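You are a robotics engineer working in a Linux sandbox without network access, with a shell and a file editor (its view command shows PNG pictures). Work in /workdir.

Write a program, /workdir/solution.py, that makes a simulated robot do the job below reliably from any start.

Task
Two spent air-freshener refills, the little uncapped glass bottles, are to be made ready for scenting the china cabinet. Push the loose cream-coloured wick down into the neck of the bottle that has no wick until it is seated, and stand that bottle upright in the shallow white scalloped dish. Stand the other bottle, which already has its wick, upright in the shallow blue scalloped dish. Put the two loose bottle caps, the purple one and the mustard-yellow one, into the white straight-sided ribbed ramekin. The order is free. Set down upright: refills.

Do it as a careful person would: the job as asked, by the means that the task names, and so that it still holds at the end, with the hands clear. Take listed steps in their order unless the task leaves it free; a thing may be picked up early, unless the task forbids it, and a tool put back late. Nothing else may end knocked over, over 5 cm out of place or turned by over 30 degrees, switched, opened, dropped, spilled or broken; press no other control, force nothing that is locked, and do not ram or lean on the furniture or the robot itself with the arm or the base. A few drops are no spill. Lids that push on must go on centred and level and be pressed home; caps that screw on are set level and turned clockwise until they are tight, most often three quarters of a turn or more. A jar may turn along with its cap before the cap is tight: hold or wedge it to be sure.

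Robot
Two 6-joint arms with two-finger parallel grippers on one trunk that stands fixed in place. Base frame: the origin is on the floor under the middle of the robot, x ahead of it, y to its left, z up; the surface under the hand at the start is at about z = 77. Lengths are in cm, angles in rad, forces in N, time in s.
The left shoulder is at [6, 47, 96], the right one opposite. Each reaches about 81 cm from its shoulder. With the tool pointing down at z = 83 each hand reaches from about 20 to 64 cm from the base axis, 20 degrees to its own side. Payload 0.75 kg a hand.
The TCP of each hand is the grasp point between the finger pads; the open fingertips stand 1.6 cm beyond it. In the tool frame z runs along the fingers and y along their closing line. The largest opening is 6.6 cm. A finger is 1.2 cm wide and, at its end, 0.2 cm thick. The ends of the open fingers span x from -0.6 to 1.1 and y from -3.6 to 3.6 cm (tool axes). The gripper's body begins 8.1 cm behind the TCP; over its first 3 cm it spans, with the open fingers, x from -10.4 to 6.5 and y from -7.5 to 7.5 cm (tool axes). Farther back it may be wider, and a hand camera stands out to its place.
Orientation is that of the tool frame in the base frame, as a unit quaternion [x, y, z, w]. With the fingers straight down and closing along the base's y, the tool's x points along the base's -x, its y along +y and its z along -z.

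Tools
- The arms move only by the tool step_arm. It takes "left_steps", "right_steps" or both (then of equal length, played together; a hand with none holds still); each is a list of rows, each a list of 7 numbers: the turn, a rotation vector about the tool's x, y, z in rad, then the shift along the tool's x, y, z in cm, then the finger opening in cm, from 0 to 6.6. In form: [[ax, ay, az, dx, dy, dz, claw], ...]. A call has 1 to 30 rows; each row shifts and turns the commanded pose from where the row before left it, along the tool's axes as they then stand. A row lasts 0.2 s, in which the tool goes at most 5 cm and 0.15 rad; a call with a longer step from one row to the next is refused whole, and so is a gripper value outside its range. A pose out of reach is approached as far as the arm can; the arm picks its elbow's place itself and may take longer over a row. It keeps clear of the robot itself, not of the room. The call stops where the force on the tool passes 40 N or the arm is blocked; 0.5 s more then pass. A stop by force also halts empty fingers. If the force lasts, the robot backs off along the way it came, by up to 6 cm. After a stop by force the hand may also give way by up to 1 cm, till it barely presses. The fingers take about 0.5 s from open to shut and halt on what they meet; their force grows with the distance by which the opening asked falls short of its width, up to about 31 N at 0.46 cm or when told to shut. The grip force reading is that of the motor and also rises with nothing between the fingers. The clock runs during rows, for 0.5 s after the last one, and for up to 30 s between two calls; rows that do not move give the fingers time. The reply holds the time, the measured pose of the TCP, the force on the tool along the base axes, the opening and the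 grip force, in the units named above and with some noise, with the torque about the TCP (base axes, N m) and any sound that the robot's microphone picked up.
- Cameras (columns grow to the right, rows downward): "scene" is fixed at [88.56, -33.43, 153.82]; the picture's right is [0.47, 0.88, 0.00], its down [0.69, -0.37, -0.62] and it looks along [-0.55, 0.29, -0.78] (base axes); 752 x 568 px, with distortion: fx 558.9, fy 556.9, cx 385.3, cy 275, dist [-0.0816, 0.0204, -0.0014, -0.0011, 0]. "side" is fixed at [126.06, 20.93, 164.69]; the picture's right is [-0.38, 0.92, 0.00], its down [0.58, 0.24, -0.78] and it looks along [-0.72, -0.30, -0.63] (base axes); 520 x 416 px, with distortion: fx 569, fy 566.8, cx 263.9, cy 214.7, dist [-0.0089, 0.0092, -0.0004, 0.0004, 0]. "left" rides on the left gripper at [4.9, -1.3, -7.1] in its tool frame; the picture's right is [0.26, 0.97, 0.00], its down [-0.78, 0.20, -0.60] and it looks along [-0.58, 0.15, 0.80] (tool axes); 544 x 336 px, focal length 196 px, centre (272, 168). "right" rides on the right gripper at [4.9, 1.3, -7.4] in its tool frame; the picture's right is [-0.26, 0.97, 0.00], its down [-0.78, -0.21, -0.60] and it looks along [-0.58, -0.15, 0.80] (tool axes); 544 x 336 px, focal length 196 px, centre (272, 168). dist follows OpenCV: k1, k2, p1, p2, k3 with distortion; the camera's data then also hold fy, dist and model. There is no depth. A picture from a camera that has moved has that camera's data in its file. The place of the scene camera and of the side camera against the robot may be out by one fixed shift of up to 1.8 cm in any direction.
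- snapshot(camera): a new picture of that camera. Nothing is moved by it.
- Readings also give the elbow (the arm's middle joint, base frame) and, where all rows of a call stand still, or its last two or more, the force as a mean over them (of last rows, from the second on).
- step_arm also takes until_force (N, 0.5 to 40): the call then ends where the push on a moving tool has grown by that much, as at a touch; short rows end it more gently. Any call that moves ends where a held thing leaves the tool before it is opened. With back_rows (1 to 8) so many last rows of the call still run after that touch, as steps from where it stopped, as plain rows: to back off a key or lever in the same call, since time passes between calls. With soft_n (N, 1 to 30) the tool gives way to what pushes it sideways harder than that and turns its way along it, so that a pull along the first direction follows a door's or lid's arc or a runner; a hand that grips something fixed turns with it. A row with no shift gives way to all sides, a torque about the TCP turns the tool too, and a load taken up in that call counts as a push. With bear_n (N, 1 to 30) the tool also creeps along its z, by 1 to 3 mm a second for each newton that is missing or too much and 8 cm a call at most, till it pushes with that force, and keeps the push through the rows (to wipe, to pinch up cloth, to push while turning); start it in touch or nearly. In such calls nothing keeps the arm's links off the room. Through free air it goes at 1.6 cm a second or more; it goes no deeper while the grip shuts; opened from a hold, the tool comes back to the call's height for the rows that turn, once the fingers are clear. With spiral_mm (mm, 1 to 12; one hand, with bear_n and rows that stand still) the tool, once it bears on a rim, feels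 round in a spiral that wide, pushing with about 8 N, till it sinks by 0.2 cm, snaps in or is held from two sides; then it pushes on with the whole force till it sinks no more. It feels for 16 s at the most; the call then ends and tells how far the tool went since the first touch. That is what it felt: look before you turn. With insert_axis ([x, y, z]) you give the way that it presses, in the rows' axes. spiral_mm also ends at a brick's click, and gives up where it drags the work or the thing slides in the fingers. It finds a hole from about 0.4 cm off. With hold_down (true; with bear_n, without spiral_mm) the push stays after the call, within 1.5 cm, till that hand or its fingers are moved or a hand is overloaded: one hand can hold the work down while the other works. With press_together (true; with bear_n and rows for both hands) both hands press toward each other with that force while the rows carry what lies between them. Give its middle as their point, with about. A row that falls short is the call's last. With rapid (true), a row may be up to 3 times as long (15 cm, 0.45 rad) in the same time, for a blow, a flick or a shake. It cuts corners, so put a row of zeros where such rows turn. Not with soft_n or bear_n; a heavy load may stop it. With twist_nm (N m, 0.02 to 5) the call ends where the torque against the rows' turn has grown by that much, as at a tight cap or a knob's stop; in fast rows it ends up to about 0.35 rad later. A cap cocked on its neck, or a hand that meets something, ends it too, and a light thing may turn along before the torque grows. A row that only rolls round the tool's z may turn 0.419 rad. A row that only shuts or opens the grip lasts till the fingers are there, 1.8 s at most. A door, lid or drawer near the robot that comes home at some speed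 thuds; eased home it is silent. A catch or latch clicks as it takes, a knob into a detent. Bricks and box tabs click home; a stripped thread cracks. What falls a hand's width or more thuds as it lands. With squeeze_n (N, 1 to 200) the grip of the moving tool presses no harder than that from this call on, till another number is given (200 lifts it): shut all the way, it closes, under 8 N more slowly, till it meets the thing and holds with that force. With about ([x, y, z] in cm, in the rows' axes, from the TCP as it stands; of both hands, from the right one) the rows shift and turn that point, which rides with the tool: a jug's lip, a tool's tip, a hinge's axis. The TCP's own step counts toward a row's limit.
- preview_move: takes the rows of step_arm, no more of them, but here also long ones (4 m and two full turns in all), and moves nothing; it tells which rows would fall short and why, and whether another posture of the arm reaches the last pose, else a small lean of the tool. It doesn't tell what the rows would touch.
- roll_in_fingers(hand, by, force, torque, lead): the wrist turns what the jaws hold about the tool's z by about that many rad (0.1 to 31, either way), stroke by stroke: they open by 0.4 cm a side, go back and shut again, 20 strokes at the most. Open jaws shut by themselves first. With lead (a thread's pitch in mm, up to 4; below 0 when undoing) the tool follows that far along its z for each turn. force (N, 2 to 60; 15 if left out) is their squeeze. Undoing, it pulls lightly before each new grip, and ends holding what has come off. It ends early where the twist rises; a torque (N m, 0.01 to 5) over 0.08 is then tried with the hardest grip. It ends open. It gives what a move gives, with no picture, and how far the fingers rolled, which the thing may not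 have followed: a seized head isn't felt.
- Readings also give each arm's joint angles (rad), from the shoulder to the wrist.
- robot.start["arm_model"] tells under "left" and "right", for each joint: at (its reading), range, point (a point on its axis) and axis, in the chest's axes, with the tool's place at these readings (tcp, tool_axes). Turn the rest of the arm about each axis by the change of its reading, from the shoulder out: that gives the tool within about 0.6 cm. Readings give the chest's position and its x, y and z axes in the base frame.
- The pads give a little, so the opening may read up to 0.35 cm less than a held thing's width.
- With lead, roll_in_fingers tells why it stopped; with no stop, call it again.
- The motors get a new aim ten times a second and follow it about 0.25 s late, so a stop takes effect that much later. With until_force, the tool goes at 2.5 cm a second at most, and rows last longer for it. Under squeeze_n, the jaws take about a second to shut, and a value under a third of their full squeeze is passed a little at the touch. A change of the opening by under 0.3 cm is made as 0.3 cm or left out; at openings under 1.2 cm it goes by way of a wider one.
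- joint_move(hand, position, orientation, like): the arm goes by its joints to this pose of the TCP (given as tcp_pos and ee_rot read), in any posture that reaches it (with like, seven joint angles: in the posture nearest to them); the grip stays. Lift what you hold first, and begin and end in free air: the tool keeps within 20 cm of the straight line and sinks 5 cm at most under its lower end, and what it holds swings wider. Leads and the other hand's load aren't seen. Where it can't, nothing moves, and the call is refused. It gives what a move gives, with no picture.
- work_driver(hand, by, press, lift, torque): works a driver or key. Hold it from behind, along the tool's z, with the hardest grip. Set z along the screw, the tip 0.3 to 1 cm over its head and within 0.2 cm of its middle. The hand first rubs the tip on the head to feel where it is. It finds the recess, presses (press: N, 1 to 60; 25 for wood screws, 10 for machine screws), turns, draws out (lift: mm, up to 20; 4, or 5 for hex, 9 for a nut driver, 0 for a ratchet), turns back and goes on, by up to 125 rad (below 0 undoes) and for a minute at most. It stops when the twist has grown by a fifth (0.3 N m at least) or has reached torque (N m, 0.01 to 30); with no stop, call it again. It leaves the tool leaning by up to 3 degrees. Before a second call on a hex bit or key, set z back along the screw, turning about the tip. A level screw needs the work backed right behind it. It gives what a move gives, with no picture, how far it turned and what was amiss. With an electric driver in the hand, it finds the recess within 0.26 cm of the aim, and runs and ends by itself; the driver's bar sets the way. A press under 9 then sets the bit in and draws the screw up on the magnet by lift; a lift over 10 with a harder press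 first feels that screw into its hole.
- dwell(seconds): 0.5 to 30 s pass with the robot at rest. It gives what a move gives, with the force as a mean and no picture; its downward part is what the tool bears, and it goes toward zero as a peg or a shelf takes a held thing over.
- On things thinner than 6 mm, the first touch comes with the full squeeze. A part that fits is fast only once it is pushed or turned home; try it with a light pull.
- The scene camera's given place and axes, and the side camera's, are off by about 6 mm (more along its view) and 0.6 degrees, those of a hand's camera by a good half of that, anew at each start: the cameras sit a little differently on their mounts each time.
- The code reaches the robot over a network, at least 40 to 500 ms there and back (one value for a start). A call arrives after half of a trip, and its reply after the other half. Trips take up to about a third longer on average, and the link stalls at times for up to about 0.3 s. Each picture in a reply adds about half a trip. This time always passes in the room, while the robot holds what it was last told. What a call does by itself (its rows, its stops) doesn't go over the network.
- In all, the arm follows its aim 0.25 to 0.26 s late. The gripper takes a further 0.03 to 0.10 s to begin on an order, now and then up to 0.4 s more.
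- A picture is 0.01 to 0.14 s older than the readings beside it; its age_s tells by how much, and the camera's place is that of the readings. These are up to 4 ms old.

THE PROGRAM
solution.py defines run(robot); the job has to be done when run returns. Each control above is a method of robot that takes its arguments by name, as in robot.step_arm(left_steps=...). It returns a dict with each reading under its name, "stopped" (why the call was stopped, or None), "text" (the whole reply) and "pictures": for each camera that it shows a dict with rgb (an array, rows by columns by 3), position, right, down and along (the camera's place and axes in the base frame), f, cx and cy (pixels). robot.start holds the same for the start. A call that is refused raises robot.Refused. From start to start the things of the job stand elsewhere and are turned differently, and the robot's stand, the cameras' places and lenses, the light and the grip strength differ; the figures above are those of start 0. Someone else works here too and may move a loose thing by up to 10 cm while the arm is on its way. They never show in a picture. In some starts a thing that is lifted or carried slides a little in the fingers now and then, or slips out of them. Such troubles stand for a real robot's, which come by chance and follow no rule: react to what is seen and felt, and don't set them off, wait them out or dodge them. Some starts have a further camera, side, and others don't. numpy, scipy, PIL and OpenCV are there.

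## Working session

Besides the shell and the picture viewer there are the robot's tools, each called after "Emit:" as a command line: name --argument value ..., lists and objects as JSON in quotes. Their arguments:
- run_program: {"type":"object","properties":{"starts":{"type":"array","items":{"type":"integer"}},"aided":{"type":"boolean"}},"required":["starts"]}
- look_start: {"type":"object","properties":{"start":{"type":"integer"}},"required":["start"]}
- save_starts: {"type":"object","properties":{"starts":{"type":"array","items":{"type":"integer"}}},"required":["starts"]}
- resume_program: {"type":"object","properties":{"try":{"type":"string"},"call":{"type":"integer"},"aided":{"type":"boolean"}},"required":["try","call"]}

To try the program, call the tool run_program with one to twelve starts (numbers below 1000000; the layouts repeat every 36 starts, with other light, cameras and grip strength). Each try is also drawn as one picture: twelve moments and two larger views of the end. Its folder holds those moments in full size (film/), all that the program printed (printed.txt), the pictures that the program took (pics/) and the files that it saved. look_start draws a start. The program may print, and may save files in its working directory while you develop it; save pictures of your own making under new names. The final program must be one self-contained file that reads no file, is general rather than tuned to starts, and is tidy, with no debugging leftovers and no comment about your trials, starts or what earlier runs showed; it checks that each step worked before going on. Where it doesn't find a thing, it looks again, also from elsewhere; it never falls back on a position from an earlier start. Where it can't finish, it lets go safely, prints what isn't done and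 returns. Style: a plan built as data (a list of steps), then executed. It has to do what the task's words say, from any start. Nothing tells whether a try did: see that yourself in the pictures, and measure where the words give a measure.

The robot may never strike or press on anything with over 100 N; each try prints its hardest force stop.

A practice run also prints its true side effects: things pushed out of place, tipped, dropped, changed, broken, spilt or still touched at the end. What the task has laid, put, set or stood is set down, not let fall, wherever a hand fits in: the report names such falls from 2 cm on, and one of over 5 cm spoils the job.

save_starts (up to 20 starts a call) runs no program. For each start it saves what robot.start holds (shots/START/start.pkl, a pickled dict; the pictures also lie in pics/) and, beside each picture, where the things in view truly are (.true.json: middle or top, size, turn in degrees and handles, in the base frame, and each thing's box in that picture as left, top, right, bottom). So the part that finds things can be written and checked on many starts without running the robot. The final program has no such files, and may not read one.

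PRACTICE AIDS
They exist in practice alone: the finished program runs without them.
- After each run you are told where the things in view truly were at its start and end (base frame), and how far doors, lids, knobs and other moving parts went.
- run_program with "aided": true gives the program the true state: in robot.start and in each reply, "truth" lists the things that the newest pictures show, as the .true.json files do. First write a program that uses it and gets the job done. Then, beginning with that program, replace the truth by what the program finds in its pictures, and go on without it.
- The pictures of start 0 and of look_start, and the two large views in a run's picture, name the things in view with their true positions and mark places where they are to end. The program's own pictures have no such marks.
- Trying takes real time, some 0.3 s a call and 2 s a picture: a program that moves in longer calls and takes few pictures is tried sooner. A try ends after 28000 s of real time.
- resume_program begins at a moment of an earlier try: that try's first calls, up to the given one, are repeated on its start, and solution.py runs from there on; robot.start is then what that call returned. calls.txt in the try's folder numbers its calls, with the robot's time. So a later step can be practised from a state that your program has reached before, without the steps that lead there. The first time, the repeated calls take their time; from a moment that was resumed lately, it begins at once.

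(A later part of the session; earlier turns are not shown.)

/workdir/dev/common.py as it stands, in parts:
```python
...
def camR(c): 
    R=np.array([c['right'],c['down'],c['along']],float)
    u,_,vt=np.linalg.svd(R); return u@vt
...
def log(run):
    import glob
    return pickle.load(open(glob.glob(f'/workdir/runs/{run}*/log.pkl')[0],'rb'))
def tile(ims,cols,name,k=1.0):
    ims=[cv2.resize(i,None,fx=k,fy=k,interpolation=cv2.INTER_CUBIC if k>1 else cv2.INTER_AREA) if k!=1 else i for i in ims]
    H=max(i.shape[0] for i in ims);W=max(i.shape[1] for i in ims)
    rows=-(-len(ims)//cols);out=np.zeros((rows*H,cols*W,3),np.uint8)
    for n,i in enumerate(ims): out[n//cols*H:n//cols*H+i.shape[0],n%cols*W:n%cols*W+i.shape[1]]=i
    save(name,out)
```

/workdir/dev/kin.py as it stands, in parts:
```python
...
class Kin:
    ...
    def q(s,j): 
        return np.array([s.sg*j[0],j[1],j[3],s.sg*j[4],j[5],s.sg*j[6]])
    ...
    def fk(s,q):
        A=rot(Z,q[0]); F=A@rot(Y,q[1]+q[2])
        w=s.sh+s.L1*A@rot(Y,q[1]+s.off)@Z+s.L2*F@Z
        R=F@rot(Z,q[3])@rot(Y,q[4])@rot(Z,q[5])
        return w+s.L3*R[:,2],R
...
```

Emit:
run_program --starts '[1,2,3,7]' --aided true

```text
start 1: the program ran to its end; ended at 126 s after 107 calls; force stops 0; side effects: none; picture: runs/006_start1/film.png
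truly, at the start (base frame, cm): vanilla refill bottle middle [55.1, -33.1, 80.0], turned -179.0 degrees; white scent dish middle [63.4, -20.2, 78.0], turned -74.0 degrees; lavender refill bottle middle [41.0, -14.0, 80.0], turned 180.0 degrees; blue scent dish middle [25.4, 0.9, 78.0], turned -109.0 degrees; lavender refill cap middle [26.6, -15.6, 79.0], turned -134.0 degrees; ramekin middle [52.9, 6.2, 79.3], turned -88.0 degrees; vanilla refill cap middle [45.2, -25.8, 79.0], turned 161.0 degrees; lavender wick middle [41.0, -14.0, 81.5], turned 180.0 degrees; vanilla wick middle [34.0, -20.0, 77.3], turned 180.0 degrees; polish lid middle [65.0, -4.0, 80.3], turned -90.0 degrees; polishing sponge middle [63.5, 10.0, 78.6]; warmer switch middle [51.5, -58.1, 79.3], turned to -12.0 degrees (shut -12.0, open 12.0); silver polish tub middle [65.0, -4.0, 78.8], turned -90.0 degrees; serving spoon middle [51.0, 37.0, 78.1], turned -92.0 degrees; candle warmer middle [58.2, -58.0, 78.7], turned 180.0 degrees; buffet lamp middle [74.6, -61.9, 113.0], turned 180.0 degrees
truly, at the end (base frame, cm): vanilla refill bottle middle [55.1, -33.1, 80.0], turned -179.0 degrees; white scent dish middle [63.4, -20.2, 78.0], turned -74.0 degrees; lavender refill bottle middle [41.0, -14.0, 80.0], turned 180.0 degrees; blue scent dish middle [25.4, 0.9, 78.0], turned -109.0 degrees; lavender refill cap middle [26.6, -15.6, 79.0], turned -134.0 degrees; ramekin middle [52.9, 6.2, 79.3], turned -88.0 degrees; vanilla refill cap middle [45.2, -25.8, 79.0], turned 161.0 degrees; warmer switch middle [51.5, -58.1, 79.3], turned to -12.0 degrees (shut -12.0, open 12.0); serving spoon middle [51.0, 37.0, 78.1], turned -92.0 degrees; vanilla wick middle [34.0, -20.0, 77.3], turned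 180.0 degrees; candle warmer middle [58.2, -58.0, 78.7], turned 180.0 degrees; lavender wick middle [41.0, -14.0, 81.5], turned 180.0 degrees
truly, parts that move: warmer switch turns from -12 (shut) to 12 (open) degrees: -12 at the start, -12 to -12 on the way, -12 at the end; cloth drawer slides from 0 (shut) to 280 (open) mm: 0 at the start, 0 to 0 on the way, 0 at the end
5  0.31  0.81 -0.83] [-1.42 34.73 -3.95 -5.42  6.83  7.6 ] 22.9 None
right lavender refill cap [ 1.    0.16  1.97 -0.02  0.96  0.11] [-0.18  6.76 -0.38 -3.25  3.92  2.7 ] 26.9 None
right blue scent dish [ 1.19  0.64  1.19 -0.    1.33 -0.07] [-1.05  5.87 12.34 -1.84 -1.63  4.05] 30.9 None
right vanilla refill bottle [ 0.43  0.18  2.16  1.28 -0.35 -0.93] [ 4.01 33.68 -1.49 -2.68  2.18  5.46] 36.4 None
right vanilla wick [ 0.52  0.    2.22  0.67  0.68 -1.3 ] [-4.12 26.91 -0.41 -1.72 -2.89 -3.9 ] 41.2 None
right lavender refill bottle [ 0.8   0.34  1.67 -0.12  0.94  0.43] [-3.56  3.98 11.31  4.06  1.68 -4.08] 45.6 None
right white scent dish [ 0.62  0.55  1.73  1.32 -0.47 -1.  ] [  2.63   6.04   1.06 -12.3    5.12  13.99] 50.7 None
right vanilla refill cap [ 0.73  0.19  2.09 -0.87  0.61  1.54] [-4.15 31.57  0.03  2.76 -7.38 -4.69] 57.2 None
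right lavender refill cap [ 1.36 -0.01  2.46 -1.55  0.7   2.14] [-1.65 24.11 -1.98  9.03 -0.35 -4.54] 61.5 None
right blue scent dish [ 1.33  0.25  1.72 -0.5   0.75  0.84] [ 4.24  3.98 13.77 -3.82  4.86  4.  ] 65.7 None
right vanilla refill bottle [ 0.37  0.3   1.57 -0.22  0.99  0.69] [ 3.39  3.33 16.34 -2.95 -4.94  5.01] 70.0 None
right vanilla wick [ 0.76  0.17  1.75  0.02  1.24 -0.92] [ 0.44 30.77  1.3  -1.45 -4.33  0.27] 73.3 None
right lavender refill bottle [ 0.71  0.32  1.59  0.12  1.02 -0.41] [ 4.12  6.39  9.63 -6.77  8.78 -1.06] 76.8 None
right white scent dish [ 0.48  0.45  1.61 -0.8   0.17  0.87] [ 0.28  5.01  0.57 -2.81  3.57  0.14] 81.1 None
right vanilla refill cap [ 0.59  0.09  2.19 -0.68  0.3   0.9 ] [ -2.16  28.93  -2.83   8.5    2.11 -11.21] 83.9 None
right lavender refill cap [ 0.71 -0.15  2.22  0.73  0.78 -1.3 ] [ -0.5   23.78   0.21 -13.64   1.92  11.85] 88.7 None
right blue scent dish [1.18 0.59 1.08 0.   1.48 0.1 ] [-3.21  9.53 10.91  3.47 -0.32 -8.32] 92.1 None
left ramekin [-0.75  0.82  0.83  0.09  1.28 -0.32] [ 1.91 10.19 11.64 -3.09  7.7   3.52] 97.9 None
left blue scent dish [-1.39  0.36  2.04 -1.56 -0.55  1.07] [ 2.19 38.41 -3.06 -2.1   4.46 -0.96] 103.6 None
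left lavender refill cap [-1.11  0.62  1.27 -0.55  0.72  0.8 ] [-1.27  6.03 17.45 -3.01 -7.6   7.97] 108.8 None
left ramekin [-0.78  0.55  1.81 -0.58 -0.29  0.45] [ -1.13  41.81  -2.39  11.92  13.85 -14.32] 113.2 None
left blue scent dish [-0.89  0.14  2.15 -1.46  0.57  1.82] [ 1.94 32.39 -0.71  5.46 -5.78  2.08] 118.4 None
left lavender refill cap [-1.25  0.66  1.44  0.04  0.12 -0.13] [  1.94   7.27  13.08  35.5    7.54 -34.75] 123.0 None

start 2: the program ran to its end; ended at 127 s after 108 calls; force stops 0; side effects: none; picture: runs/006_start2/film.png
truly, at the start (base frame, cm): vanilla refill bottle middle [42.0, -37.8, 80.0], turned 91.0 degrees; white scent dish middle [56.9, -11.4, 78.0], turned -92.0 degrees; lavender refill bottle middle [46.0, -14.0, 80.0], turned 180.0 degrees; blue scent dish middle [37.5, 0.2, 78.0], turned -173.0 degrees; lavender refill cap middle [46.5, -8.3, 79.0], turned 48.0 degrees; ramekin middle [57.1, 8.2, 79.3], turned 83.0 degrees; vanilla refill cap middle [66.8, -24.7, 79.0], turned -156.0 degrees; vanilla wick middle [39.0, -20.0, 77.3], turned 180.0 degrees; lavender wick middle [46.0, -14.0, 81.5], turned 180.0 degrees; warmer switch middle [56.5, -58.1, 79.3], turned to -12.0 degrees (shut -12.0, open 12.0); candle warmer middle [63.2, -58.0, 78.7], turned 180.0 degrees
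truly, at the end (base frame, cm): vanilla refill bottle middle [42.0, -37.8, 80.0], turned 91.0 degrees; white scent dish middle [56.9, -11.4, 78.0], turned -92.0 degrees; lavender refill bottle middle [46.0, -14.0, 80.0], turned 180.0 degrees; blue scent dish middle [37.5, 0.2, 78.0], turned -173.0 degrees; lavender refill cap middle [46.5, -8.3, 79.0], turned 48.0 degrees; ramekin middle [57.1, 8.2, 79.3], turned 83.0 degrees; vanilla refill cap middle [66.8, -24.7, 79.0], turned -156.0 degrees; warmer switch middle [56.5, -58.1, 79.3], turned to -12.0 degrees (shut -12.0, open 12.0); vanilla wick middle [39.0, -20.0, 77.3], turned 180.0 degrees; serving spoon middle [56.0, 37.0, 78.1], turned -92.0 degrees; lavender wick middle [46.0, -14.0, 81.5], turned 180.0 degrees; candle warmer middle [63.2, -58.0, 78.7], turned 180.0 degrees
truly, parts that move: warmer switch turns from -12 (shut) to 12 (open) degrees: -12 at the start, -12 to -12 on the way, -12 at the end
  0.84  0.86 -0.21  1.1   0.65] [ 1.25 10.46  1.3   0.36  5.75  2.02] 24.4 None
right lavender refill cap [ 0.9   0.33  1.74 -0.62  0.56  0.96] [-1.56 42.11 -2.94  4.55  7.19 -0.84] 29.3 None
right blue scent dish [ 1.03  0.31  1.8  -0.23  0.44  0.28] [-0.77 38.89 -0.94 -5.58  5.12  6.63] 33.3 None
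right vanilla refill bottle [ 0.36 -0.06  2.3  -0.41  0.48  0.63] [ 5.97 26.51 -1.1  -4.38  6.93  5.19] 37.5 None
right vanilla wick [ 0.45  0.27  1.78  0.48  1.1  -1.69] [-3.37  4.87 10.1  -4.64  0.81  2.39] 42.6 None
right lavender refill bottle [ 0.74  0.3   1.65 -0.18  0.76  0.33] [-1.8   5.89 10.02  3.    0.97 -3.69] 47.5 None
right white scent dish [ 0.74  0.4   1.53 -0.51  0.64  0.84] [ -2.71   2.72  18.59  12.11   1.84 -11.94] 51.3 None
right vanilla refill cap [ 0.41  0.63  1.49 -0.9   0.23  1.  ] [  1.96   7.38  16.33 -13.93   4.05  11.99] 54.2 None
right lavender refill cap [ 0.88  0.33  2.03  0.94 -0.34 -0.79] [-3.07 37.51 -2.61  3.1  13.28 -3.92] 59.5 None
right blue scent dish [ 0.85  0.23  2.08 -0.93 -0.36  0.84] [ 1.55 12.63  0.11  4.23  6.02 -5.64] 66.1 None
right vanilla refill bottle [ 0.15  0.    2.06  0.18  0.93 -0.86] [ 4.52 29.71 -2.14 -8.55 -2.07 12.65] 71.1 None
right vanilla wick [ 0.52  0.27  1.54  0.33  1.39 -1.67] [-4.09  3.99 13.6  -3.59 -3.3   0.87] 75.2 None
right lavender refill bottle [0.68 0.7  0.91 0.03 1.62 0.21] [-3.36  3.88 19.23  4.04 -4.57 -3.97] 78.9 None
right white scent dish [ 0.6   0.71  0.89  0.02  1.26 -0.17] [ 2.98 47.18  2.79 -3.89  7.07  6.87] 82.9 None
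right vanilla refill cap [0.35 0.84 0.62 0.01 1.36 0.02] [ 2.06  8.79 10.93  0.21  3.54 -7.07] 86.6 None
right lavender refill cap [ 0.78  0.54  1.46 -0.06  0.86  0.19] [-2.89 44.22 -1.98  4.57  8.44 -4.2 ] 89.9 None
right blue scent dish [ 1.02  0.34  1.92 -1.03  0.11  1.1 ] [  0.11  40.28  -4.38  31.12  15.08 -30.43] 94.7 None
left ramekin [-0.44  0.63  1.39 -0.94  0.72  1.36] [ 2.16  6.44 11.76 13.92  4.55 -8.54] 100.8 None
left blue scent dish [-1.    0.7   0.9   0.05  1.46 -0.46] [ 1.86  9.34  7.97 -1.12  2.15  4.22] 105.5 None
left lavender refill cap [-0.87  0.7   1.16 -0.28  0.72  0.54] [-0.52 53.61 -3.62  3.17 11.15  1.39] 109.8 None
left ramekin [-0.82  0.55  1.46  1.15  0.56 -1.5 ] [ -1.55  48.83  -1.04 -15.36   4.04  14.58] 115.0 None
left blue scent dish [-0.92  0.53  1.28 -0.12  1.09  0.47] [ 4.18 45.89 16.58  1.73 -4.99 -1.17] 119.8 None
left lavender refill cap [-0.96  0.72  1.2   0.23  0.33 -0.35] [ 4.9   5.81 -1.32 -8.43 10.68  8.08] 124.4 None

start 3: the program ran to its end; ended at 133 s after 105 calls; force stops 0; side effects: none; picture: runs/006_start3/film.png
truly, at the start (base frame, cm): vanilla refill bottle middle [42.4, -33.9, 80.0], turned 52.0 degrees; white scent dish middle [62.8, -24.2, 78.0], turned -84.0 degrees; lavender refill bottle middle [41.0, -14.0, 80.0], turned 180.0 degrees; blue scent dish middle [27.2, 9.8, 78.0], turned -44.0 degrees; lavender refill cap middle [22.5, -11.2, 79.0], turned -172.0 degrees; ramekin middle [43.3, 10.1, 79.3], turned -155.0 degrees; vanilla refill cap middle [49.3, -14.1, 79.0], turned 60.0 degrees; lavender wick middle [41.0, -14.0, 81.5], turned 180.0 degrees; warmer switch middle [51.5, -58.1, 79.3], turned to -12.0 degrees (shut -12.0, open 12.0); vanilla wick middle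 [34.0, -20.0, 77.3], turned 180.0 degrees; candle warmer middle [58.2, -58.0, 78.7], turned 180.0 degrees; polishing sponge middle [63.5, 10.0, 78.6]; polish lid middle [65.0, -4.0, 80.3], turned -90.0 degrees; silver polish tub middle [65.0, -4.0, 78.8], turned -90.0 degrees; serving spoon middle [51.0, 37.0, 78.1], turned -92.0 degrees; buffet lamp middle [74.6, -61.9, 113.0], turned 180.0 degrees
truly, at the end (base frame, cm): vanilla refill bottle middle [42.4, -33.9, 80.0], turned 52.0 degrees; white scent dish middle [62.8, -24.2, 78.0], turned -84.0 degrees; lavender refill bottle middle [41.0, -14.0, 80.0], turned 180.0 degrees; blue scent dish middle [27.2, 9.8, 78.0], turned -44.0 degrees; lavender refill cap middle [22.5, -11.2, 79.0], turned -172.0 degrees; ramekin middle [43.3, 10.1, 79.3], turned -155.0 degrees; vanilla refill cap middle [49.3, -14.1, 79.0], turned 60.0 degrees; warmer switch middle [51.5, -58.1, 79.3], turned to -12.0 degrees (shut -12.0, open 12.0); serving spoon middle [51.0, 37.0, 78.1], turned -92.0 degrees; vanilla wick middle [34.0, -20.0, 77.3], turned 180.0 degrees; candle warmer middle [58.2, -58.0, 78.7], turned 180.0 degrees; lavender wick middle [41.0, -14.0, 81.5], turned 180.0 degrees
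truly, parts that move: warmer switch turns from -12 (shut) to 12 (open) degrees: -12 at the start, -12 to -12 on the way, -12 at the end
  0.88 -0.01  1.53 -0.29] [-3.32  8.5  10.63  5.45 -0.59 -5.14] 24.9 None
right lavender refill cap [ 0.96 -0.04  2.55 -0.88 -0.42  0.53] [ 0.02 22.06 -2.94  1.31 10.35 -4.14] 31.0 None
right blue scent dish [ 1.19  0.35  1.77  0.89  0.07 -0.89] [  -1.27    3.89   10.44 -151.67    0.31  148.62] 38.3 None
right vanilla refill bottle [ 0.41 -0.29  2.45 -0.44  0.24  0.49] [  4.19  25.64  -5.02  11.     4.17 -14.07] 42.4 None
right vanilla wick [ 0.78  0.16  1.72 -0.03  1.3  -1.04] [-2.6   5.14 11.89 -0.39 -1.3  -1.59] 46.0 None
right lavender refill bottle [ 0.78  0.14  1.89 -0.12  0.56  0.22] [-1.4  36.48 -2.06 -0.7   8.9   2.06] 49.4 None
right white scent dish [ 0.45  0.51  1.35 -0.33  0.68  0.48] [ 1.86  7.42 12.67 -0.42  1.46 -0.09] 53.5 None
right vanilla refill cap [ 0.77  0.44  1.75 -0.72  0.49  1.15] [ 0.09 39.96  2.65 -7.22  4.34  4.82] 57.4 None
right lavender refill cap [ 1.6  -0.13  2.39 -1.27  0.81  1.93] [-2.64 25.63 -1.52  3.84 -3.79 -0.02] 62.1 None
right blue scent dish [ 1.19  0.77  0.94  0.07  1.19 -0.35] [ 4.31  3.47 18.8  -7.86 -6.66  3.53] 66.2 None
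right vanilla refill bottle [ 0.54  0.03  2.28 -0.72  0.53  1.2 ] [ 1.11 29.08 -3.03  4.38  4.21 -5.98] 71.6 None
right vanilla wick [ 0.65  0.11  1.87  0.22  1.1  -1.31] [-0.53  2.98 11.56 -8.7  -0.78  7.07] 77.0 None
right lavender refill bottle [ 0.74  0.2   1.68  0.03  0.94 -0.11] [-1.7   1.98 15.38  1.17  4.25 -5.07] 81.4 None
right white scent dish [ 0.35  0.56  1.29  0.12  0.85 -0.22] [ 2.75  7.43 12.46 -6.37  8.7   6.03] 84.3 None
right vanilla refill cap [ 0.73  0.47  1.5  -0.2   0.92  0.59] [-2.78 41.48  1.4   3.16  5.13 -2.5 ] 88.5 None
right lavender refill cap [ 1.15  0.22  1.89 -0.02  1.    0.06] [-0.95 38.85 -3.76 -4.68  8.7   5.29] 92.7 None
right blue scent dish [ 1.19  0.34  1.68  0.24  0.29 -0.27] [-2.09  5.16 14.14 -2.91  7.17  7.28] 97.5 None
left ramekin [-0.82  0.82  0.75  0.08  1.72  0.64] [  3.     3.55  22.72  -3.32 -10.74   0.04] 103.7 None
left blue scent dish [-1.12  0.23  1.9   0.18  0.84 -0.6 ] [ 4.3  33.72  0.04 -6.42  0.57 10.09] 108.9 None
left lavender refill cap [-1.13  0.41  1.76 -1.27  0.41  1.6 ] [3.25 4.55 9.42 0.4  2.84 6.12] 114.2 None
left ramekin [-0.62  0.23  1.8  -0.78  0.59  1.19] [-2.29 38.98 -1.78 -4.16  0.45  6.87] 118.5 None
left blue scent dish [-0.82 -0.08  2.4   1.36 -0.45 -1.06] [ 2.18 25.88 -0.38 -1.14  6.63  2.27] 123.3 None
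left lavender refill cap [-1.1   0.47  1.74 -1.35  0.5   1.65] [ 1.75  4.96 12.45  7.21 -1.75 -2.31] 130.1 None

start 7: the program ran to its end; ended at 114 s after 106 calls; force stops 0; side effects: none; picture: runs/006_start7/film.png
truly, at the start (base frame, cm): vanilla refill bottle middle [40.5, -23.4, 80.0], turned 47.0 degrees; white scent dish middle [62.7, -19.4, 78.0], turned -105.0 degrees; lavender refill bottle middle [41.0, -14.0, 80.0], turned 180.0 degrees; blue scent dish middle [47.5, -1.7, 78.0], turned -13.0 degrees; lavender refill cap middle [27.8, -14.7, 79.0], turned -102.0 degrees; ramekin middle [51.9, 10.9, 79.3], turned 88.0 degrees; vanilla refill cap middle [40.8, -31.0, 79.0], turned -16.0 degrees; lavender wick middle [41.0, -14.0, 81.5], turned 180.0 degrees; vanilla wick middle [34.0, -20.0, 77.3], turned 180.0 degrees; warmer switch middle [51.5, -58.1, 79.3], turned to -12.0 degrees (shut -12.0, open 12.0); candle warmer middle [58.2, -58.0, 78.7], turned 180.0 degrees; polishing sponge middle [63.5, 10.0, 78.6]; polish lid middle [65.0, -4.0, 80.3], turned -90.0 degrees; silver polish tub middle [65.0, -4.0, 78.8], turned -90.0 degrees; serving spoon middle [51.0, 37.0, 78.1], turned -92.0 degrees; fig candle lid middle [78.0, -42.0, 84.7], turned -95.0 degrees
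truly, at the end (base frame, cm): vanilla refill bottle middle [40.5, -23.4, 80.0], turned 47.0 degrees; white scent dish middle [62.7, -19.4, 78.0], turned -105.0 degrees; lavender refill bottle middle [41.0, -14.0, 80.0], turned 180.0 degrees; blue scent dish middle [47.5, -1.7, 78.0], turned -13.0 degrees; lavender refill cap middle [27.8, -14.7, 79.0], turned -102.0 degrees; ramekin middle [51.9, 10.9, 79.3], turned 88.0 degrees; vanilla refill cap middle [40.8, -31.0, 79.0], turned -16.0 degrees; warmer switch middle [51.5, -58.1, 79.3], turned to -12.0 degrees (shut -12.0, open 12.0); serving spoon middle [51.0, 37.0, 78.1], turned -92.0 degrees; vanilla wick middle [34.0, -20.0, 77.3], turned 180.0 degrees; candle warmer middle [58.2, -58.0, 78.7], turned 180.0 degrees; lavender wick middle [41.0, -14.0, 81.5], turned 180.0 degrees
truly, parts that move: warmer switch turns from -12 (shut) to 12 (open) degrees: -12 at the start, -12 to -12 on the way, -12 at the end
13  2.52 -1.25 -0.18  1.07] [ -1.67  28.6   -1.72 -23.1    0.08  16.59] 22.2 None
right lavender refill cap [ 1.   -0.14  2.28 -0.07  0.55  0.12] [ 0.19 -1.17 14.24 -7.74 -5.44  7.92] 28.9 None
right blue scent dish [ 0.87  0.86  0.61 -0.11  1.47  0.41] [-0.12  0.86 21.63  5.63 -7.86 -8.44] 33.7 None
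right vanilla refill bottle [ 0.69  0.08  1.89 -0.17  0.96  0.64] [ 5.86 36.07 -3.48 -3.39  8.96  0.95] 38.2 None
right vanilla wick [ 0.57  0.16  1.83  0.37  1.19 -1.66] [-0.26  3.36 11.13 -3.86 -3.04  3.56] 42.7 None
right lavender refill bottle [ 0.69  0.36  1.59  0.13  1.06 -0.74] [-2.8   8.23  7.69  1.45 11.85 -6.43] 46.2 None
right white scent dish [ 0.39  0.74  1.06  0.22  0.97 -0.47] [ 0.7   9.9   5.98 -4.61 13.24 -5.54] 49.7 None
right vanilla refill cap [ 0.08 -0.16  2.31  1.12  0.75 -1.61] [  2.52  26.29  -4.03 -14.88   5.09  12.36] 54.3 None
right lavender refill cap [ 1.02  0.3   1.73 -0.06  1.23 -0.57] [-2.25  2.86 10.23  4.07 -0.44 -4.75] 57.8 None
right blue scent dish [ 0.72  0.41  1.77  0.96  0.31 -1.09] [  0.56   6.81  -0.63 -13.36   7.04  12.59] 62.0 None
right vanilla refill bottle [ 0.92 -0.15  2.41 -1.43  0.56  1.88] [-5.36 27.8  -1.24 10.42 -8.46 -8.04] 67.5 None
right vanilla wick [ 0.66  0.12  1.89  0.21  1.08 -1.2 ] [ 2.6   0.32 15.38 -5.67 -6.45  5.64] 71.7 None
right lavender refill bottle [ 0.8   0.26  1.76 -0.1   0.86  0.26] [-0.29  2.35 12.35  2.74  9.44 -4.04] 75.7 None
right white scent dish [ 0.54  0.76  1.03 -0.27  1.    0.69] [ 2.26  9.01  8.82  4.13  7.68 -4.66] 79.3 None
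right vanilla refill cap [ 0.45  0.43  1.41 -0.02  1.62  0.  ] [ 1.41 42.87  0.62 -0.67 -8.1   3.29] 83.0 None
right lavender refill cap [ 0.79 -0.08  2.09  0.48  0.8  -1.05] [-2.66 30.88 -2.78 -8.82  8.24  4.57] 86.9 None
right blue scent dish [ 0.8   0.48  1.35  0.14  0.62 -0.18] [ 0.3   5.89 12.19 -5.27  4.73  1.24] 89.7 None
left ramekin [-0.53  0.5   1.45 -0.4   0.85  0.93] [ 1.69  6.5   7.39  9.98 10.52 -2.62] 94.7 None
left blue scent dish [-0.76  0.63  1.35 -0.71  0.53  0.91] [ 1.63  5.38  1.19 14.09  8.78 -9.88] 98.2 None
left lavender refill cap [-1.32  0.71  0.94  0.34  0.94 -0.59] [ 2.83  3.86 19.26 -8.73 -9.23  7.06] 102.1 None
left ramekin [-0.68  0.41  1.75  0.06  0.36 -0.14] [-1.56 42.6  -1.2  -8.6  11.41  7.97] 105.0 None
left blue scent dish [-0.79  0.66  1.18 -0.37  0.72  0.54] [ 1.06  6.96  9.88  4.9  -1.   -5.58] 108.6 None
left lavender refill cap [-1.15  0.65  1.26 -0.43  0.57  0.55] [ 1.36 50.31 -0.82  7.62  8.02 -5.36] 111.9 None
```

```bash
cd /workdir/dev; python3 -c "
from common import *
s,L=log('006_start2')
ims=[p['rgb'] for e in L if e[0]=='snap' and e[1]!='scene' for p in e[3]['pictures'].values()]
tile(ims[:20],4,'a.png',0.9)
"
```

```text
(no output)
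```

View /workdir/view/a.png

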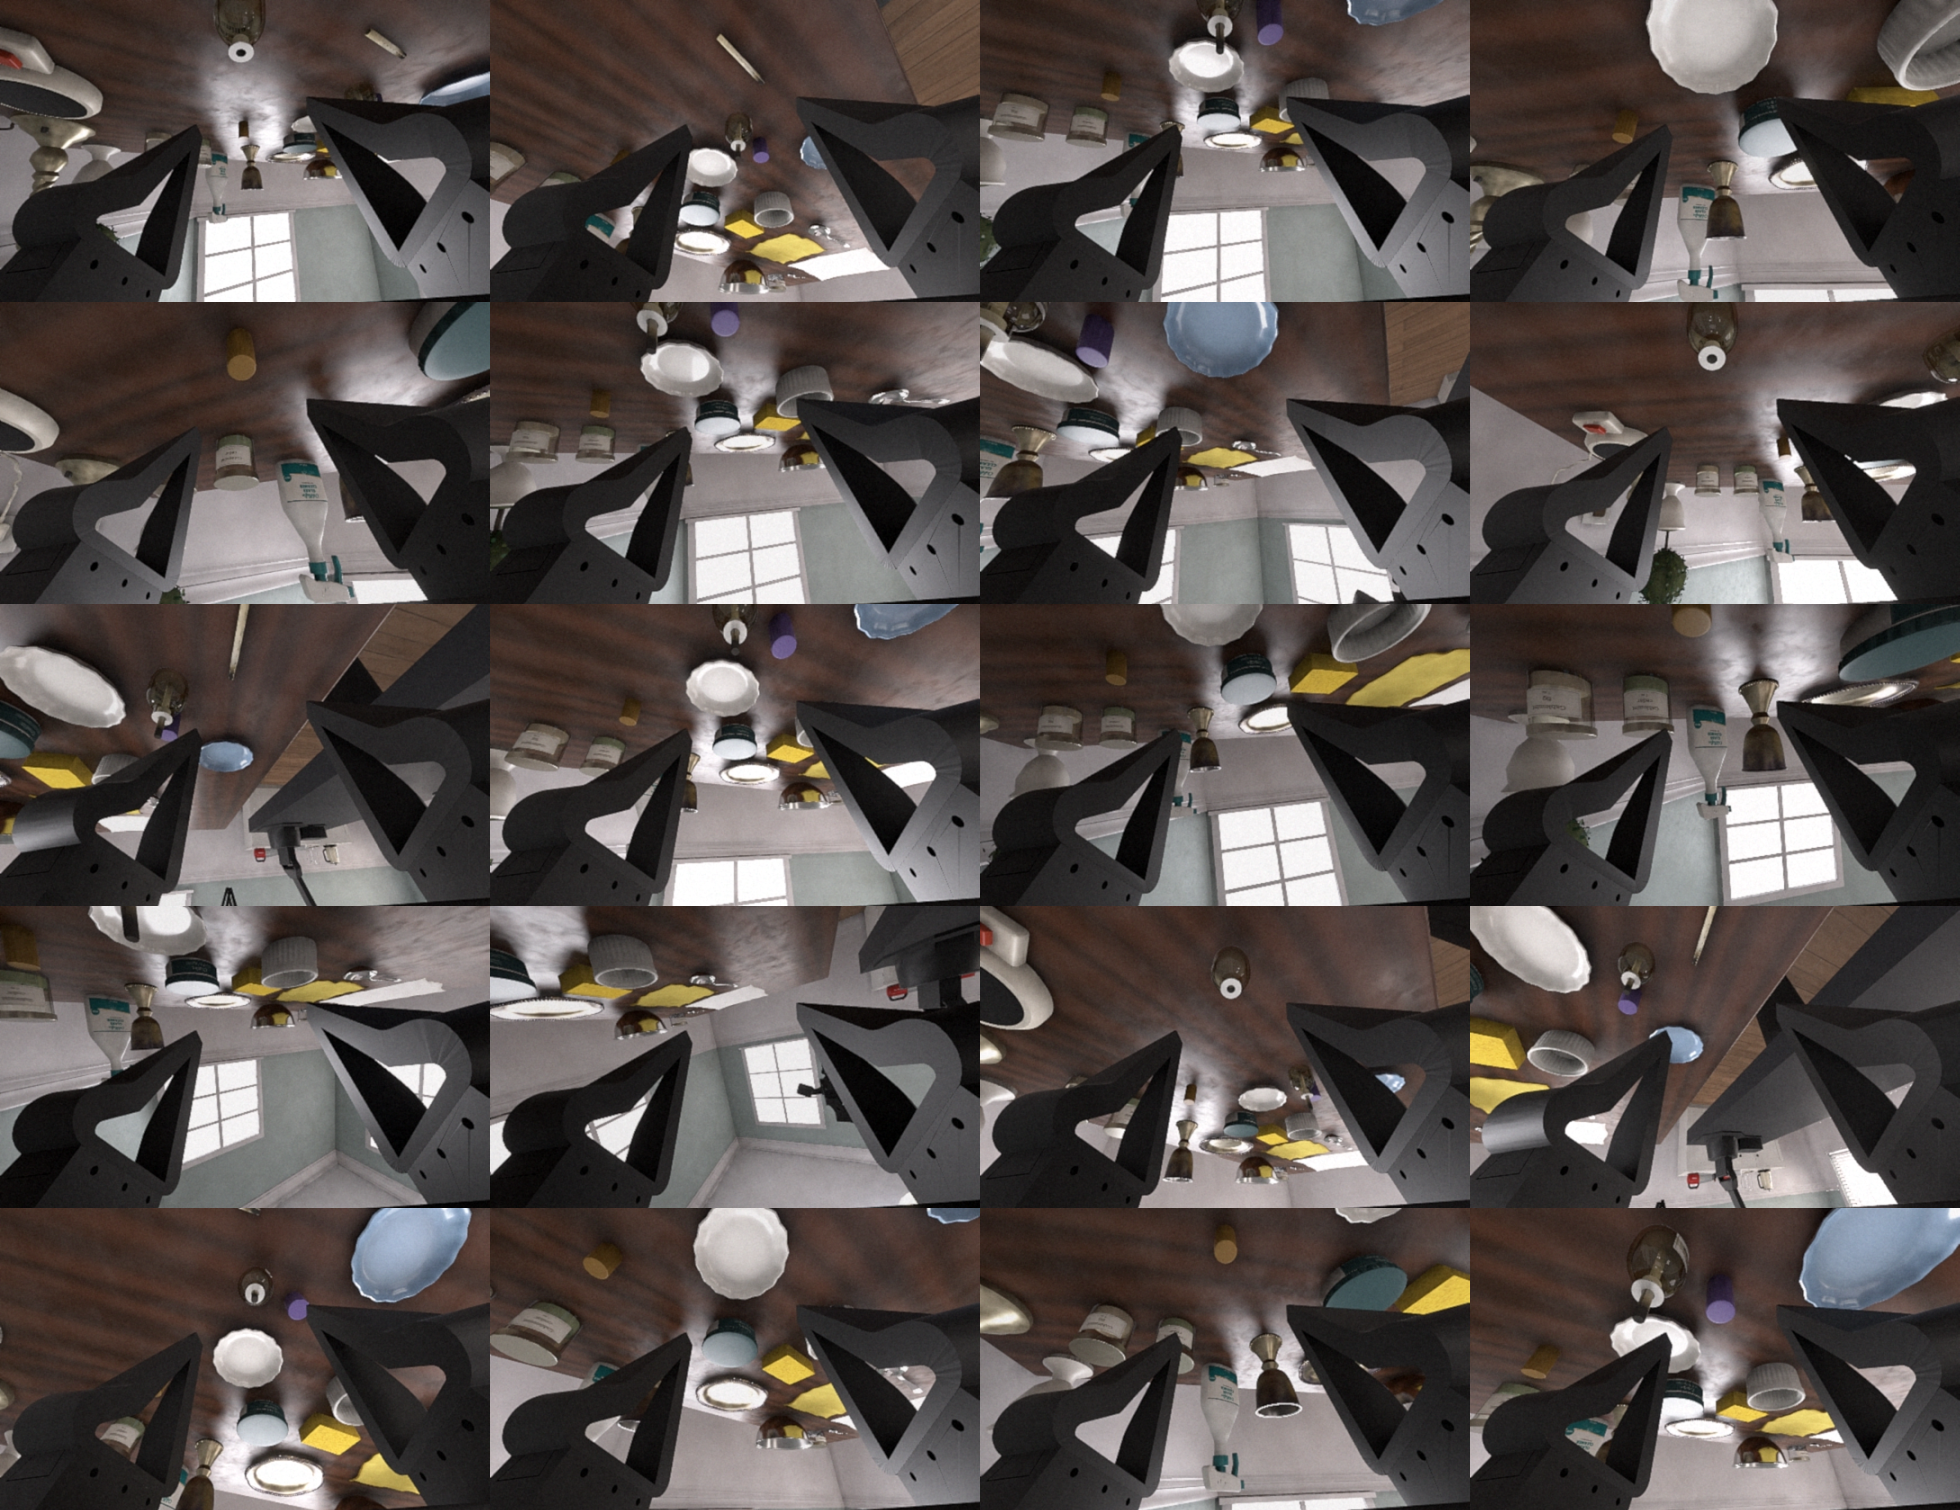

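```bash
cd /workdir/dev; cat > manh.py <<'E'
from common import *
from kin import *
np.set_printoptions(suppress=True,precision=2,linewidth=200)
def views(run):
    s,L=log(run);out=[];last={h:s for h in('left','right')}
    for e in L:
        if e[0]=='snap':
            if e[1] in('left','right'): out.append((e[1],e[3]['pictures'][e[1]],last[e[1]],e[2]))
        else: last[e[1]]=e[3]
    return s,out
def fingermask(pics):
    g=np.stack([p['rgb'].astype(np.float32).max(2) for p in pics])
    sat=np.stack([p['rgb'].astype(np.float32)[...,0]-p['rgb'].astype(np.float32)[...,2] for p in pics])
    m=(np.percentile(sat,85,axis=0)<4)&(np.percentile(g,70,axis=0)<110)
    return cv2.dilate(cv2.morphologyEx(m.astype(np.uint8),cv2.MORPH_CLOSE,np.ones((9,9))),np.ones((9,9)))>0
def manhattan(c,mask):
    g=cv2.cvtColor(c['rgb'],cv2.COLOR_RGB2GRAY)
    g=cv2.resize(g,None,fx=2,fy=2,interpolation=cv2.INTER_CUBIC)
    S=(cv2.createLineSegmentDetector(scale=0.6).detect(g)[0].reshape(-1,2,2)+.5)/2-.5
    ln=np.linalg.norm(S[:,0]-S[:,1],axis=1);mid=S.mean(1).astype(int)
    k=(ln>14)&~mask[mid[:,1].clip(0,335),mid[:,0].clip(0,543)];S=S[k];ln=ln[k]
    ray=np.concatenate([(S+.5-[c['cx'],c['cy']])/c['f'],np.ones((len(S),2,1))],2)
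    n=np.cross(ray[:,0],ray[:,1]);n/=np.linalg.norm(n,axis=1)[:,None];n=n@camR(c)
    g=np.radians(np.arange(-9,9.1,0.75));G=np.stack(np.meshgrid(g,g,g),-1).reshape(-1,3)
    M=Rot.from_rotvec(G).as_matrix()
    sc=(np.exp(-(np.abs(np.einsum('gij,nj->gni',M,n)).min(2)/0.015)**2)*ln).sum(1)
    x=G[sc.argmax()]
    f=lambda x:np.abs(Rot.from_rotvec(x).apply(n)).min(1)*ln**1.0
    s=least_squares(f,x,loss='cauchy',f_scale=0.25)
    w=1/(1+(f(s.x)/.25)**2)
    cov=np.linalg.inv(s.jac.T@s.jac+np.eye(3)*1e-3)*0.25**2
    return s.x,np.degrees(np.sqrt(np.diag(cov))),int((w>.5).sum())
if __name__=='__main__':
  for run in ['006_start1','006_start2','006_start3','006_start7']:
    s,V=views(run);V=[v for v in V if v[0]=='right'];mask=fingermask([v[1] for v in V]);k=Kin(s,'right')
    A=[];B=[];W=[]
    for h,c,r,tag in V:
        x,sd,n=manhattan(c,mask);q=k.q(r[h+'_joint angles']);R=k.fk(q)[1]
        J=np.stack([Rot.from_matrix(k.fk(q+1e-4*e)[1]@R.T).as_rotvec()/1e-4 for e in np.eye(6)],1)
        if run[-1] in '12' and sd.max()<0.6: print(q,'world',np.degrees(x),'tool',np.degrees(R.T@x),sd,n)
        if sd.max()<0.6: A.append(np.c_[J[:,[0,1,3,4,5]],R[:,0]]);B.append(np.degrees(x))
    A=np.vstack(A);B=np.concatenate(B)
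    s=least_squares(lambda x:A@x-B,np.zeros(6),loss='soft_l1',f_scale=.3)
    print(run,s.x,'res',np.median(np.abs(s.fun)),np.percentile(np.abs(s.fun),85),len(B)//3)
E
python3 manh.py
```

```text
[ 0.34  0.31  1.58 -0.19  0.94  0.51] world [ 4.75  0.67 -5.52] tool [-2.48  1.11  6.79] [0.27 0.12 0.46] 21
[ 0.82 -0.12  2.37 -0.34  0.29  0.46] world [ 4.59  2.1  -3.37] tool [-1.98 -1.14  5.63] [0.09 0.28 0.13] 28
[ 0.78  0.31  1.59 -0.07  1.02  0.31] world [ 0.06  3.42 -3.06] tool [-0.99  2.95  3.38] [0.1  0.21 0.13] 9
[ 0.38  0.83  0.68  0.19  1.32 -0.52] world [ 5.39  0.04 -3.06] tool [-2.14 -4.15  4.08] [0.08 0.19 0.22] 33
[ 0.39  0.19  1.85  0.31  0.81 -0.83] world [ 4.61  0.14 -6.23] tool [ 0.03 -3.9   6.7 ] [0.13 0.21 0.53] 28
[ 1.    0.16  1.97 -0.02  0.96  0.11] world [ 4.61  1.48 -5.13] tool [-3.77 -2.62  5.36] [0.21 0.33 0.07] 26
[ 1.19  0.64  1.19 -0.    1.33 -0.07] world [ 5.94  3.31 -4.66] tool [-5.1  -4.59  4.57] [0.21 0.25 0.16] 12
[ 0.43  0.18  2.16  1.28 -0.35 -0.93] world [ 3.2   6.62 -9.49] tool [6.29 6.08 8.22] [0.12 0.17 0.37] 18
[ 0.52  0.    2.22  0.67  0.68 -1.3 ] world [ 3.49  0.82 -6.36] tool [ 1.79 -3.42  6.19] [0.16 0.09 0.17] 41
[ 0.8   0.34  1.67 -0.12  0.94  0.43] world [ 1.32  4.31 -0.3 ] tool [-2.87  3.37  0.91] [0.1  0.3  0.52] 14
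[ 0.62  0.55  1.73  1.32 -0.47 -1.  ] world [ 4.03 -7.47 -6.9 ] tool [ 4.23 -7.83  6.36] [0.17 0.2  0.37] 30
[ 0.73  0.19  2.09 -0.87  0.61  1.54] world [ 4.94  6.91 -9.23] tool [2.16 7.44 9.86] [0.29 0.32 0.14] 13
[ 1.36 -0.01  2.46 -1.55  0.7   2.14] world [ 1.93  4.49 -4.3 ] tool [0.97 3.41 5.46] [0.09 0.15 0.29] 45
[ 1.33  0.25  1.72 -0.5   0.75  0.84] world [ 3.35  4.19 -3.63] tool [-2.51  0.85  5.91] [0.1  0.22 0.09] 36
[ 0.37  0.3   1.57 -0.22  0.99  0.69] world [ 4.57  0.6  -5.37] tool [-2.24  1.54  6.53] [0.2  0.14 0.11] 18
[ 0.76  0.17  1.75  0.02  1.24 -0.92] world [ 4.74  1.53 -4.59] tool [-1.05 -4.96  4.49] [0.36 0.2  0.27] 23
[ 0.71  0.32  1.59  0.12  1.02 -0.41] world [ 2.74  1.33 -3.26] tool [-1.66 -1.86  3.7 ] [0.3  0.15 0.33] 17
[ 0.48  0.45  1.61 -0.8   0.17  0.87] world [ 5.97  1.52 -3.23] tool [-0.81 -0.5   6.89] [0.08 0.32 0.18] 42
[ 0.71 -0.15  2.22  0.73  0.78 -1.3 ] world [ 3.62  1.83 -5.95] tool [ 1.96 -3.81  5.79] [0.1  0.09 0.09] 47
[1.18 0.59 1.08 0.   1.48 0.1 ] world [ 8.72 -3.09 -3.1 ] tool [-1.38 -9.16  3.07] [0.14 0.09 0.19] 9
006_start1 [-0.64  0.13  4.89 -1.88  1.94  0.79] res 0.3761843941660816 2.797085687087553 20
[ 0.07 -0.17  2.48  1.04  0.34 -1.43] world [-5.68 -2.39  6.86] tool [ 0.16  0.79 -9.19] [0.1  0.21 0.28] 28
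[ 0.66  0.19  1.72  0.04  1.14 -0.24] world [-2.35 -2.94  7.27] tool [ 3.07  0.06 -7.59] [0.31 0.28 0.2 ] 24
[ 0.79  0.19  1.92 -0.55  0.43  0.68] world [-4.32 -3.79  7.  ] tool [ 0.07 -1.63 -8.91] [0.13 0.35 0.47] 36
[ 0.69  0.83  0.88 -0.24  1.16  0.71] world [-4.    1.85 11.26] tool [ -0.26   1.85 -11.94] [0.07 0.31 0.34] 15
[ 0.42  0.84  0.86 -0.21  1.1   0.65] world [-3.77  2.31 -4.34] tool [5.46 1.59 2.46] [0.17 0.11 0.39] 13
[ 0.9   0.33  1.74 -0.62  0.56  0.96] world [-4.15 -3.75  6.44] tool [ 0.14 -1.97 -8.3 ] [0.07 0.26 0.41] 34
[ 1.03  0.31  1.8  -0.23  0.44  0.28] world [-2.63 -4.95  7.08] tool [ 0.45 -1.21 -8.94] [0.12 0.09 0.26] 38
[ 0.36 -0.06  2.3  -0.41  0.48  0.63] world [-4.62 -2.34  9.36] tool [ -0.15  -2.59 -10.38] [0.14 0.27 0.43] 24
[ 0.45  0.27  1.78  0.48  1.1  -1.69] world [-1.72 -3.69  6.74] tool [-0.2   2.95 -7.3 ] [0.17 0.2  0.18] 26
[ 0.74  0.3   1.65 -0.18  0.76  0.33] world [-3.8  -3.94  6.23] tool [ 1.97 -1.76 -7.86] [0.08 0.43 0.58] 23
[ 0.74  0.4   1.53 -0.51  0.64  0.84] world [-5.11 -3.12  7.36] tool [-0.33 -1.66 -9.34] [0.08 0.23 0.52] 29
[ 0.41  0.63  1.49 -0.9   0.23  1.  ] world [-6.02 -2.37  6.19] tool [-0.79 -1.29 -8.83] [0.09 0.23 0.22] 33
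[ 0.88  0.33  2.03  0.94 -0.34 -0.79] world [-5.04 -4.64  5.53] tool [-1.09 -1.37 -8.63] [0.1  0.13 0.15] 49
[ 0.85  0.23  2.08 -0.93 -0.36  0.84] world [-2.53 -6.    6.05] tool [-2.28  0.29 -8.59] [0.19 0.09 0.16] 49
[ 0.15  0.    2.06  0.18  0.93 -0.86] world [-5.17 -3.16  8.06] tool [ 3.77  2.09 -9.12] [0.5  0.37 0.26] 17
[ 0.52  0.27  1.54  0.33  1.39 -1.67] world [-1.5  -3.31  6.31] tool [-0.07  3.29 -6.5 ] [0.15 0.19 0.16] 30
[0.68 0.7  0.91 0.03 1.62 0.21] world [-10.08   6.76  -9.51] tool [ 4.98 10.49 10.14] [0.3  0.27 0.32] 12
[ 0.6   0.71  0.89  0.02  1.26 -0.17] world [-3.25 -3.25  6.35] tool [ 2.71 -0.24 -7.36] [0.12 0.4  0.37] 18
[0.35 0.84 0.62 0.01 1.36 0.02] world [-4.23 -0.04  1.61] tool [ 3.3   1.37 -2.77] [0.08 0.25 0.48] 13
[ 0.78  0.54  1.46 -0.06  0.86  0.19] world [-4.77 -6.68  9.36] tool [  4.91  -2.63 -11.14] [0.34 0.37 0.58] 15
[ 1.02  0.34  1.92 -1.03  0.11  1.1 ] world [-3.17 -4.91  6.84] tool [-1.17 -0.66 -8.89] [0.11 0.09 0.15] 48
006_start2 [ 1.34 -0.06 -3.32 -0.6  -4.82  0.21] res 0.17693257016036767 2.2501471732752094 21
006_start3 [ 0.93 -0.69 -0.15 -2.34  2.93  0.39] res 0.2703940012333542 1.458362201604214 20
006_start7 [ 1.08 -0.18  0.34  1.81  1.53  0.75] res 0.22060592116699657 4.905475026595079 20
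```

```bash
cd /workdir/dev; cat > ba.py <<'E'
from manh import *
import time,sys
def feats(c,mask):
    g=cv2.cvtColor(c['rgb'],cv2.COLOR_RGB2GRAY)
    g=(255*np.sqrt(g/255.)).astype(np.uint8)
    kp,d=cv2.SIFT_create(contrastThreshold=0.02,enable_precise_upscale=True).detectAndCompute(g,(~mask).astype(np.uint8))
    u=np.array([k.pt for k in kp]);d=np.sqrt(d/d.sum(1,keepdims=True))
    ray=np.c_[(u+.5-[c['cx'],c['cy']])/c['f'],np.ones(len(u))]
    return ray/np.linalg.norm(ray,axis=1)[:,None],d
def match(a,b):
    S=a[1]@b[1].T;i=np.arange(len(S));j=S.argmax(1);top=np.sort(S,1)[:,-2:]
    D=np.sqrt(np.maximum(2-2*top,0));k=(D[:,1]<0.78*D[:,0])&(S.argmax(0)[j]==i)
    return a[0][k],b[0][j[k]]
def setup(run,hand='right',sel=None):
    s,V=views(run);V=[v for v in V if v[0]==hand];mask=fingermask([v[1] for v in V]);k=Kin(s,hand)
    if sel is not None: V=[V[i] for i in sel]
    F=[feats(v[1],mask) for v in V]
    Rt=Rot.from_quat(s[hand+'_ee_rot']).as_matrix();c=s['pictures'][hand]
    mp=np.mean([Rot.from_quat(v[2][hand+'_ee_rot']).inv().apply(v[1]['position']-np.array(v[2][hand+'_tcp_pos'])) for v in V],0)
    mR=Rot.concatenate([Rot.from_quat(v[2][hand+'_ee_rot']).inv()*Rot.from_matrix(camR(v[1]).T) for v in V]).mean().as_matrix()
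    Q=[];
    for v in V:
        R=camR(v[1]).T@mR.T;p=v[1]['position']-R@mp;q0=k.q(v[2][hand+'_joint angles']);q=k.ik(p,R,q0)
        Q.append(q if abs(q0[4])>.2 else q0)
    I=[];A=[];B=[]
    for i in range(len(V)):
        for j in range(i):
            a,b=match(F[i],F[j])
            if len(a)>=6: I+=[(i,j)]*len(a);A.append(a);B.append(b)
    return k,V,np.array(Q),mp,mR,np.array(I),np.vstack(A),np.vstack(B)
def cams(k,Q,mp,mR,x):
    P=[];RR=[]
    for n,q in enumerate(Q):
        p,R=k.fk(q+x[:6]+(x[12+6*n:18+6*n] if len(x)>12 else 0));P.append(p+R@(mp+x[6:9]));RR.append(R@Rot.from_rotvec(x[9:12]).as_matrix()@mR)
    return np.array(P),np.array(RR)
def epi(P,RR,I,A,B):
    a=np.einsum('nij,nj->ni',RR[I[:,0]],A);b=np.einsum('nij,nj->ni',RR[I[:,1]],B);t=P[I[:,0]]-P[I[:,1]]
    na=np.cross(t,a);nb=np.cross(t,b)
    return (na*b).sum(1)/np.sqrt((na**2).sum(1)+(nb**2).sum(1))*196
def solve(k,Q,mp,mR,I,A,B,free=False):
    sd=np.r_[np.radians([1,1,1,4,4,4]),[.3]*3,np.radians([.35]*3)]
    x=np.zeros(12)
    for sc in (8,3,1,.4):
        f=lambda x:np.r_[(lambda e:np.sign(e)*np.sqrt(np.log1p(e*e)))(epi(*cams(k,Q,mp,mR,x),I,A,B)/sc),x/sd]
        x=least_squares(f,x,x_scale=sd).x
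    e=epi(*cams(k,Q,mp,mR,x),I,A,B)
    if free:
        sd=np.r_[sd,np.tile(np.radians([.2,.2,.2,.4,.4,.4]),len(Q))];x=np.r_[x,np.zeros(6*len(Q))];sc=.4
        x=least_squares(f,x,x_scale=sd,max_nfev=15).x;e=epi(*cams(k,Q,mp,mR,x),I,A,B)
    return x,e
if __name__=='__main__':
  for run in ['006_start1','006_start2','006_start3','006_start7']:
    t=time.time();k,V,Q,mp,mR,I,A,B=setup(run)
    x,e=solve(k,Q,mp,mR,I,A,B)
    print(run,len(I),np.degrees(x[:6]),x[6:9],np.degrees(x[9:12]),'med',np.median(abs(e)),(abs(e)<1).mean(),time.time()-t,mp)
    x,e=solve(k,Q,mp,mR,I,A,B,True)
    print('  free',np.degrees(x[:6]),x[6:9],np.degrees(x[9:12]),'med',np.median(abs(e)),(abs(e)<1).mean(),'sd',np.degrees(x[12:].reshape(-1,6).std(0)))
    pickle.dump((x,cams(k,Q,mp,mR,x)),open(run+'.cam','wb'))
E
python3 ba.py
```

```text
006_start1 4623 [-0.    0.22  0.05  4.52 -1.99  1.53] [ 0.4  -0.08  0.13] [0.24 0.03 0.03] med 20.462914278495994 0.24875621890547264 2.8408212661743164 [ 4.86  1.34 -7.44]
  free [-0.    0.65  0.11  4.46 -2.12  1.55] [ 0.4  -0.02  0.35] [0.11 0.17 0.03] med 20.30361399212165 0.2591390871728315 sd [0.12 0.13 0.13 0.23 0.26 0.2 ]
006_start2 4368 [ 0.   -0.17  0.29 -3.26 -0.71 -4.97] [ 0.17 -0.42 -0.7 ] [ 0.01 -0.07  0.02] med 4.482815510316468 0.3940018315018315 2.016723155975342 [ 4.81  1.32 -7.4 ]
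  free [-0.   -0.03  0.44 -3.34 -0.79 -4.78] [ 0.12 -0.49 -0.46] [-0.01 -0.07  0.02] med 4.456776231012058 0.3972069597069597 sd [0.07 0.08 0.07 0.12 0.1  0.14]
006_start3 3796 [-0.   -0.34 -0.02 -0.7  -2.64  2.79] [-0.26  0.32  0.1 ] [ 0.04 -0.28 -0.02] med 1.9953206063302789 0.44783983140147526 2.1198980808258057 [ 4.78  1.26 -7.39]
  free [-0.   -0.42  0.53 -0.75 -3.12  2.95] [-0.4   0.29  0.26] [ 0.05 -0.25 -0.02] med 1.8095617691811823 0.4549525816649104 sd [0.11 0.13 0.09 0.13 0.22 0.17]
006_start7 2683 [ 0.   -0.43 -0.05  0.29  1.73  0.7 ] [-0.22  0.04  0.33] [ 0.13 -0.09 -0.01] med 4.781461381330445 0.38166231830041 2.1278908252716064 [ 4.9   1.31 -7.46]
  free [ 0.    0.42 -0.15  0.37  1.49  0.73] [-0.16  0.14  0.27] [ 0.05 -0.26 -0.02] med 4.740110067175252 0.39619828550130454 sd [0.09 0.09 0.13 0.18 0.22 0.17]
```

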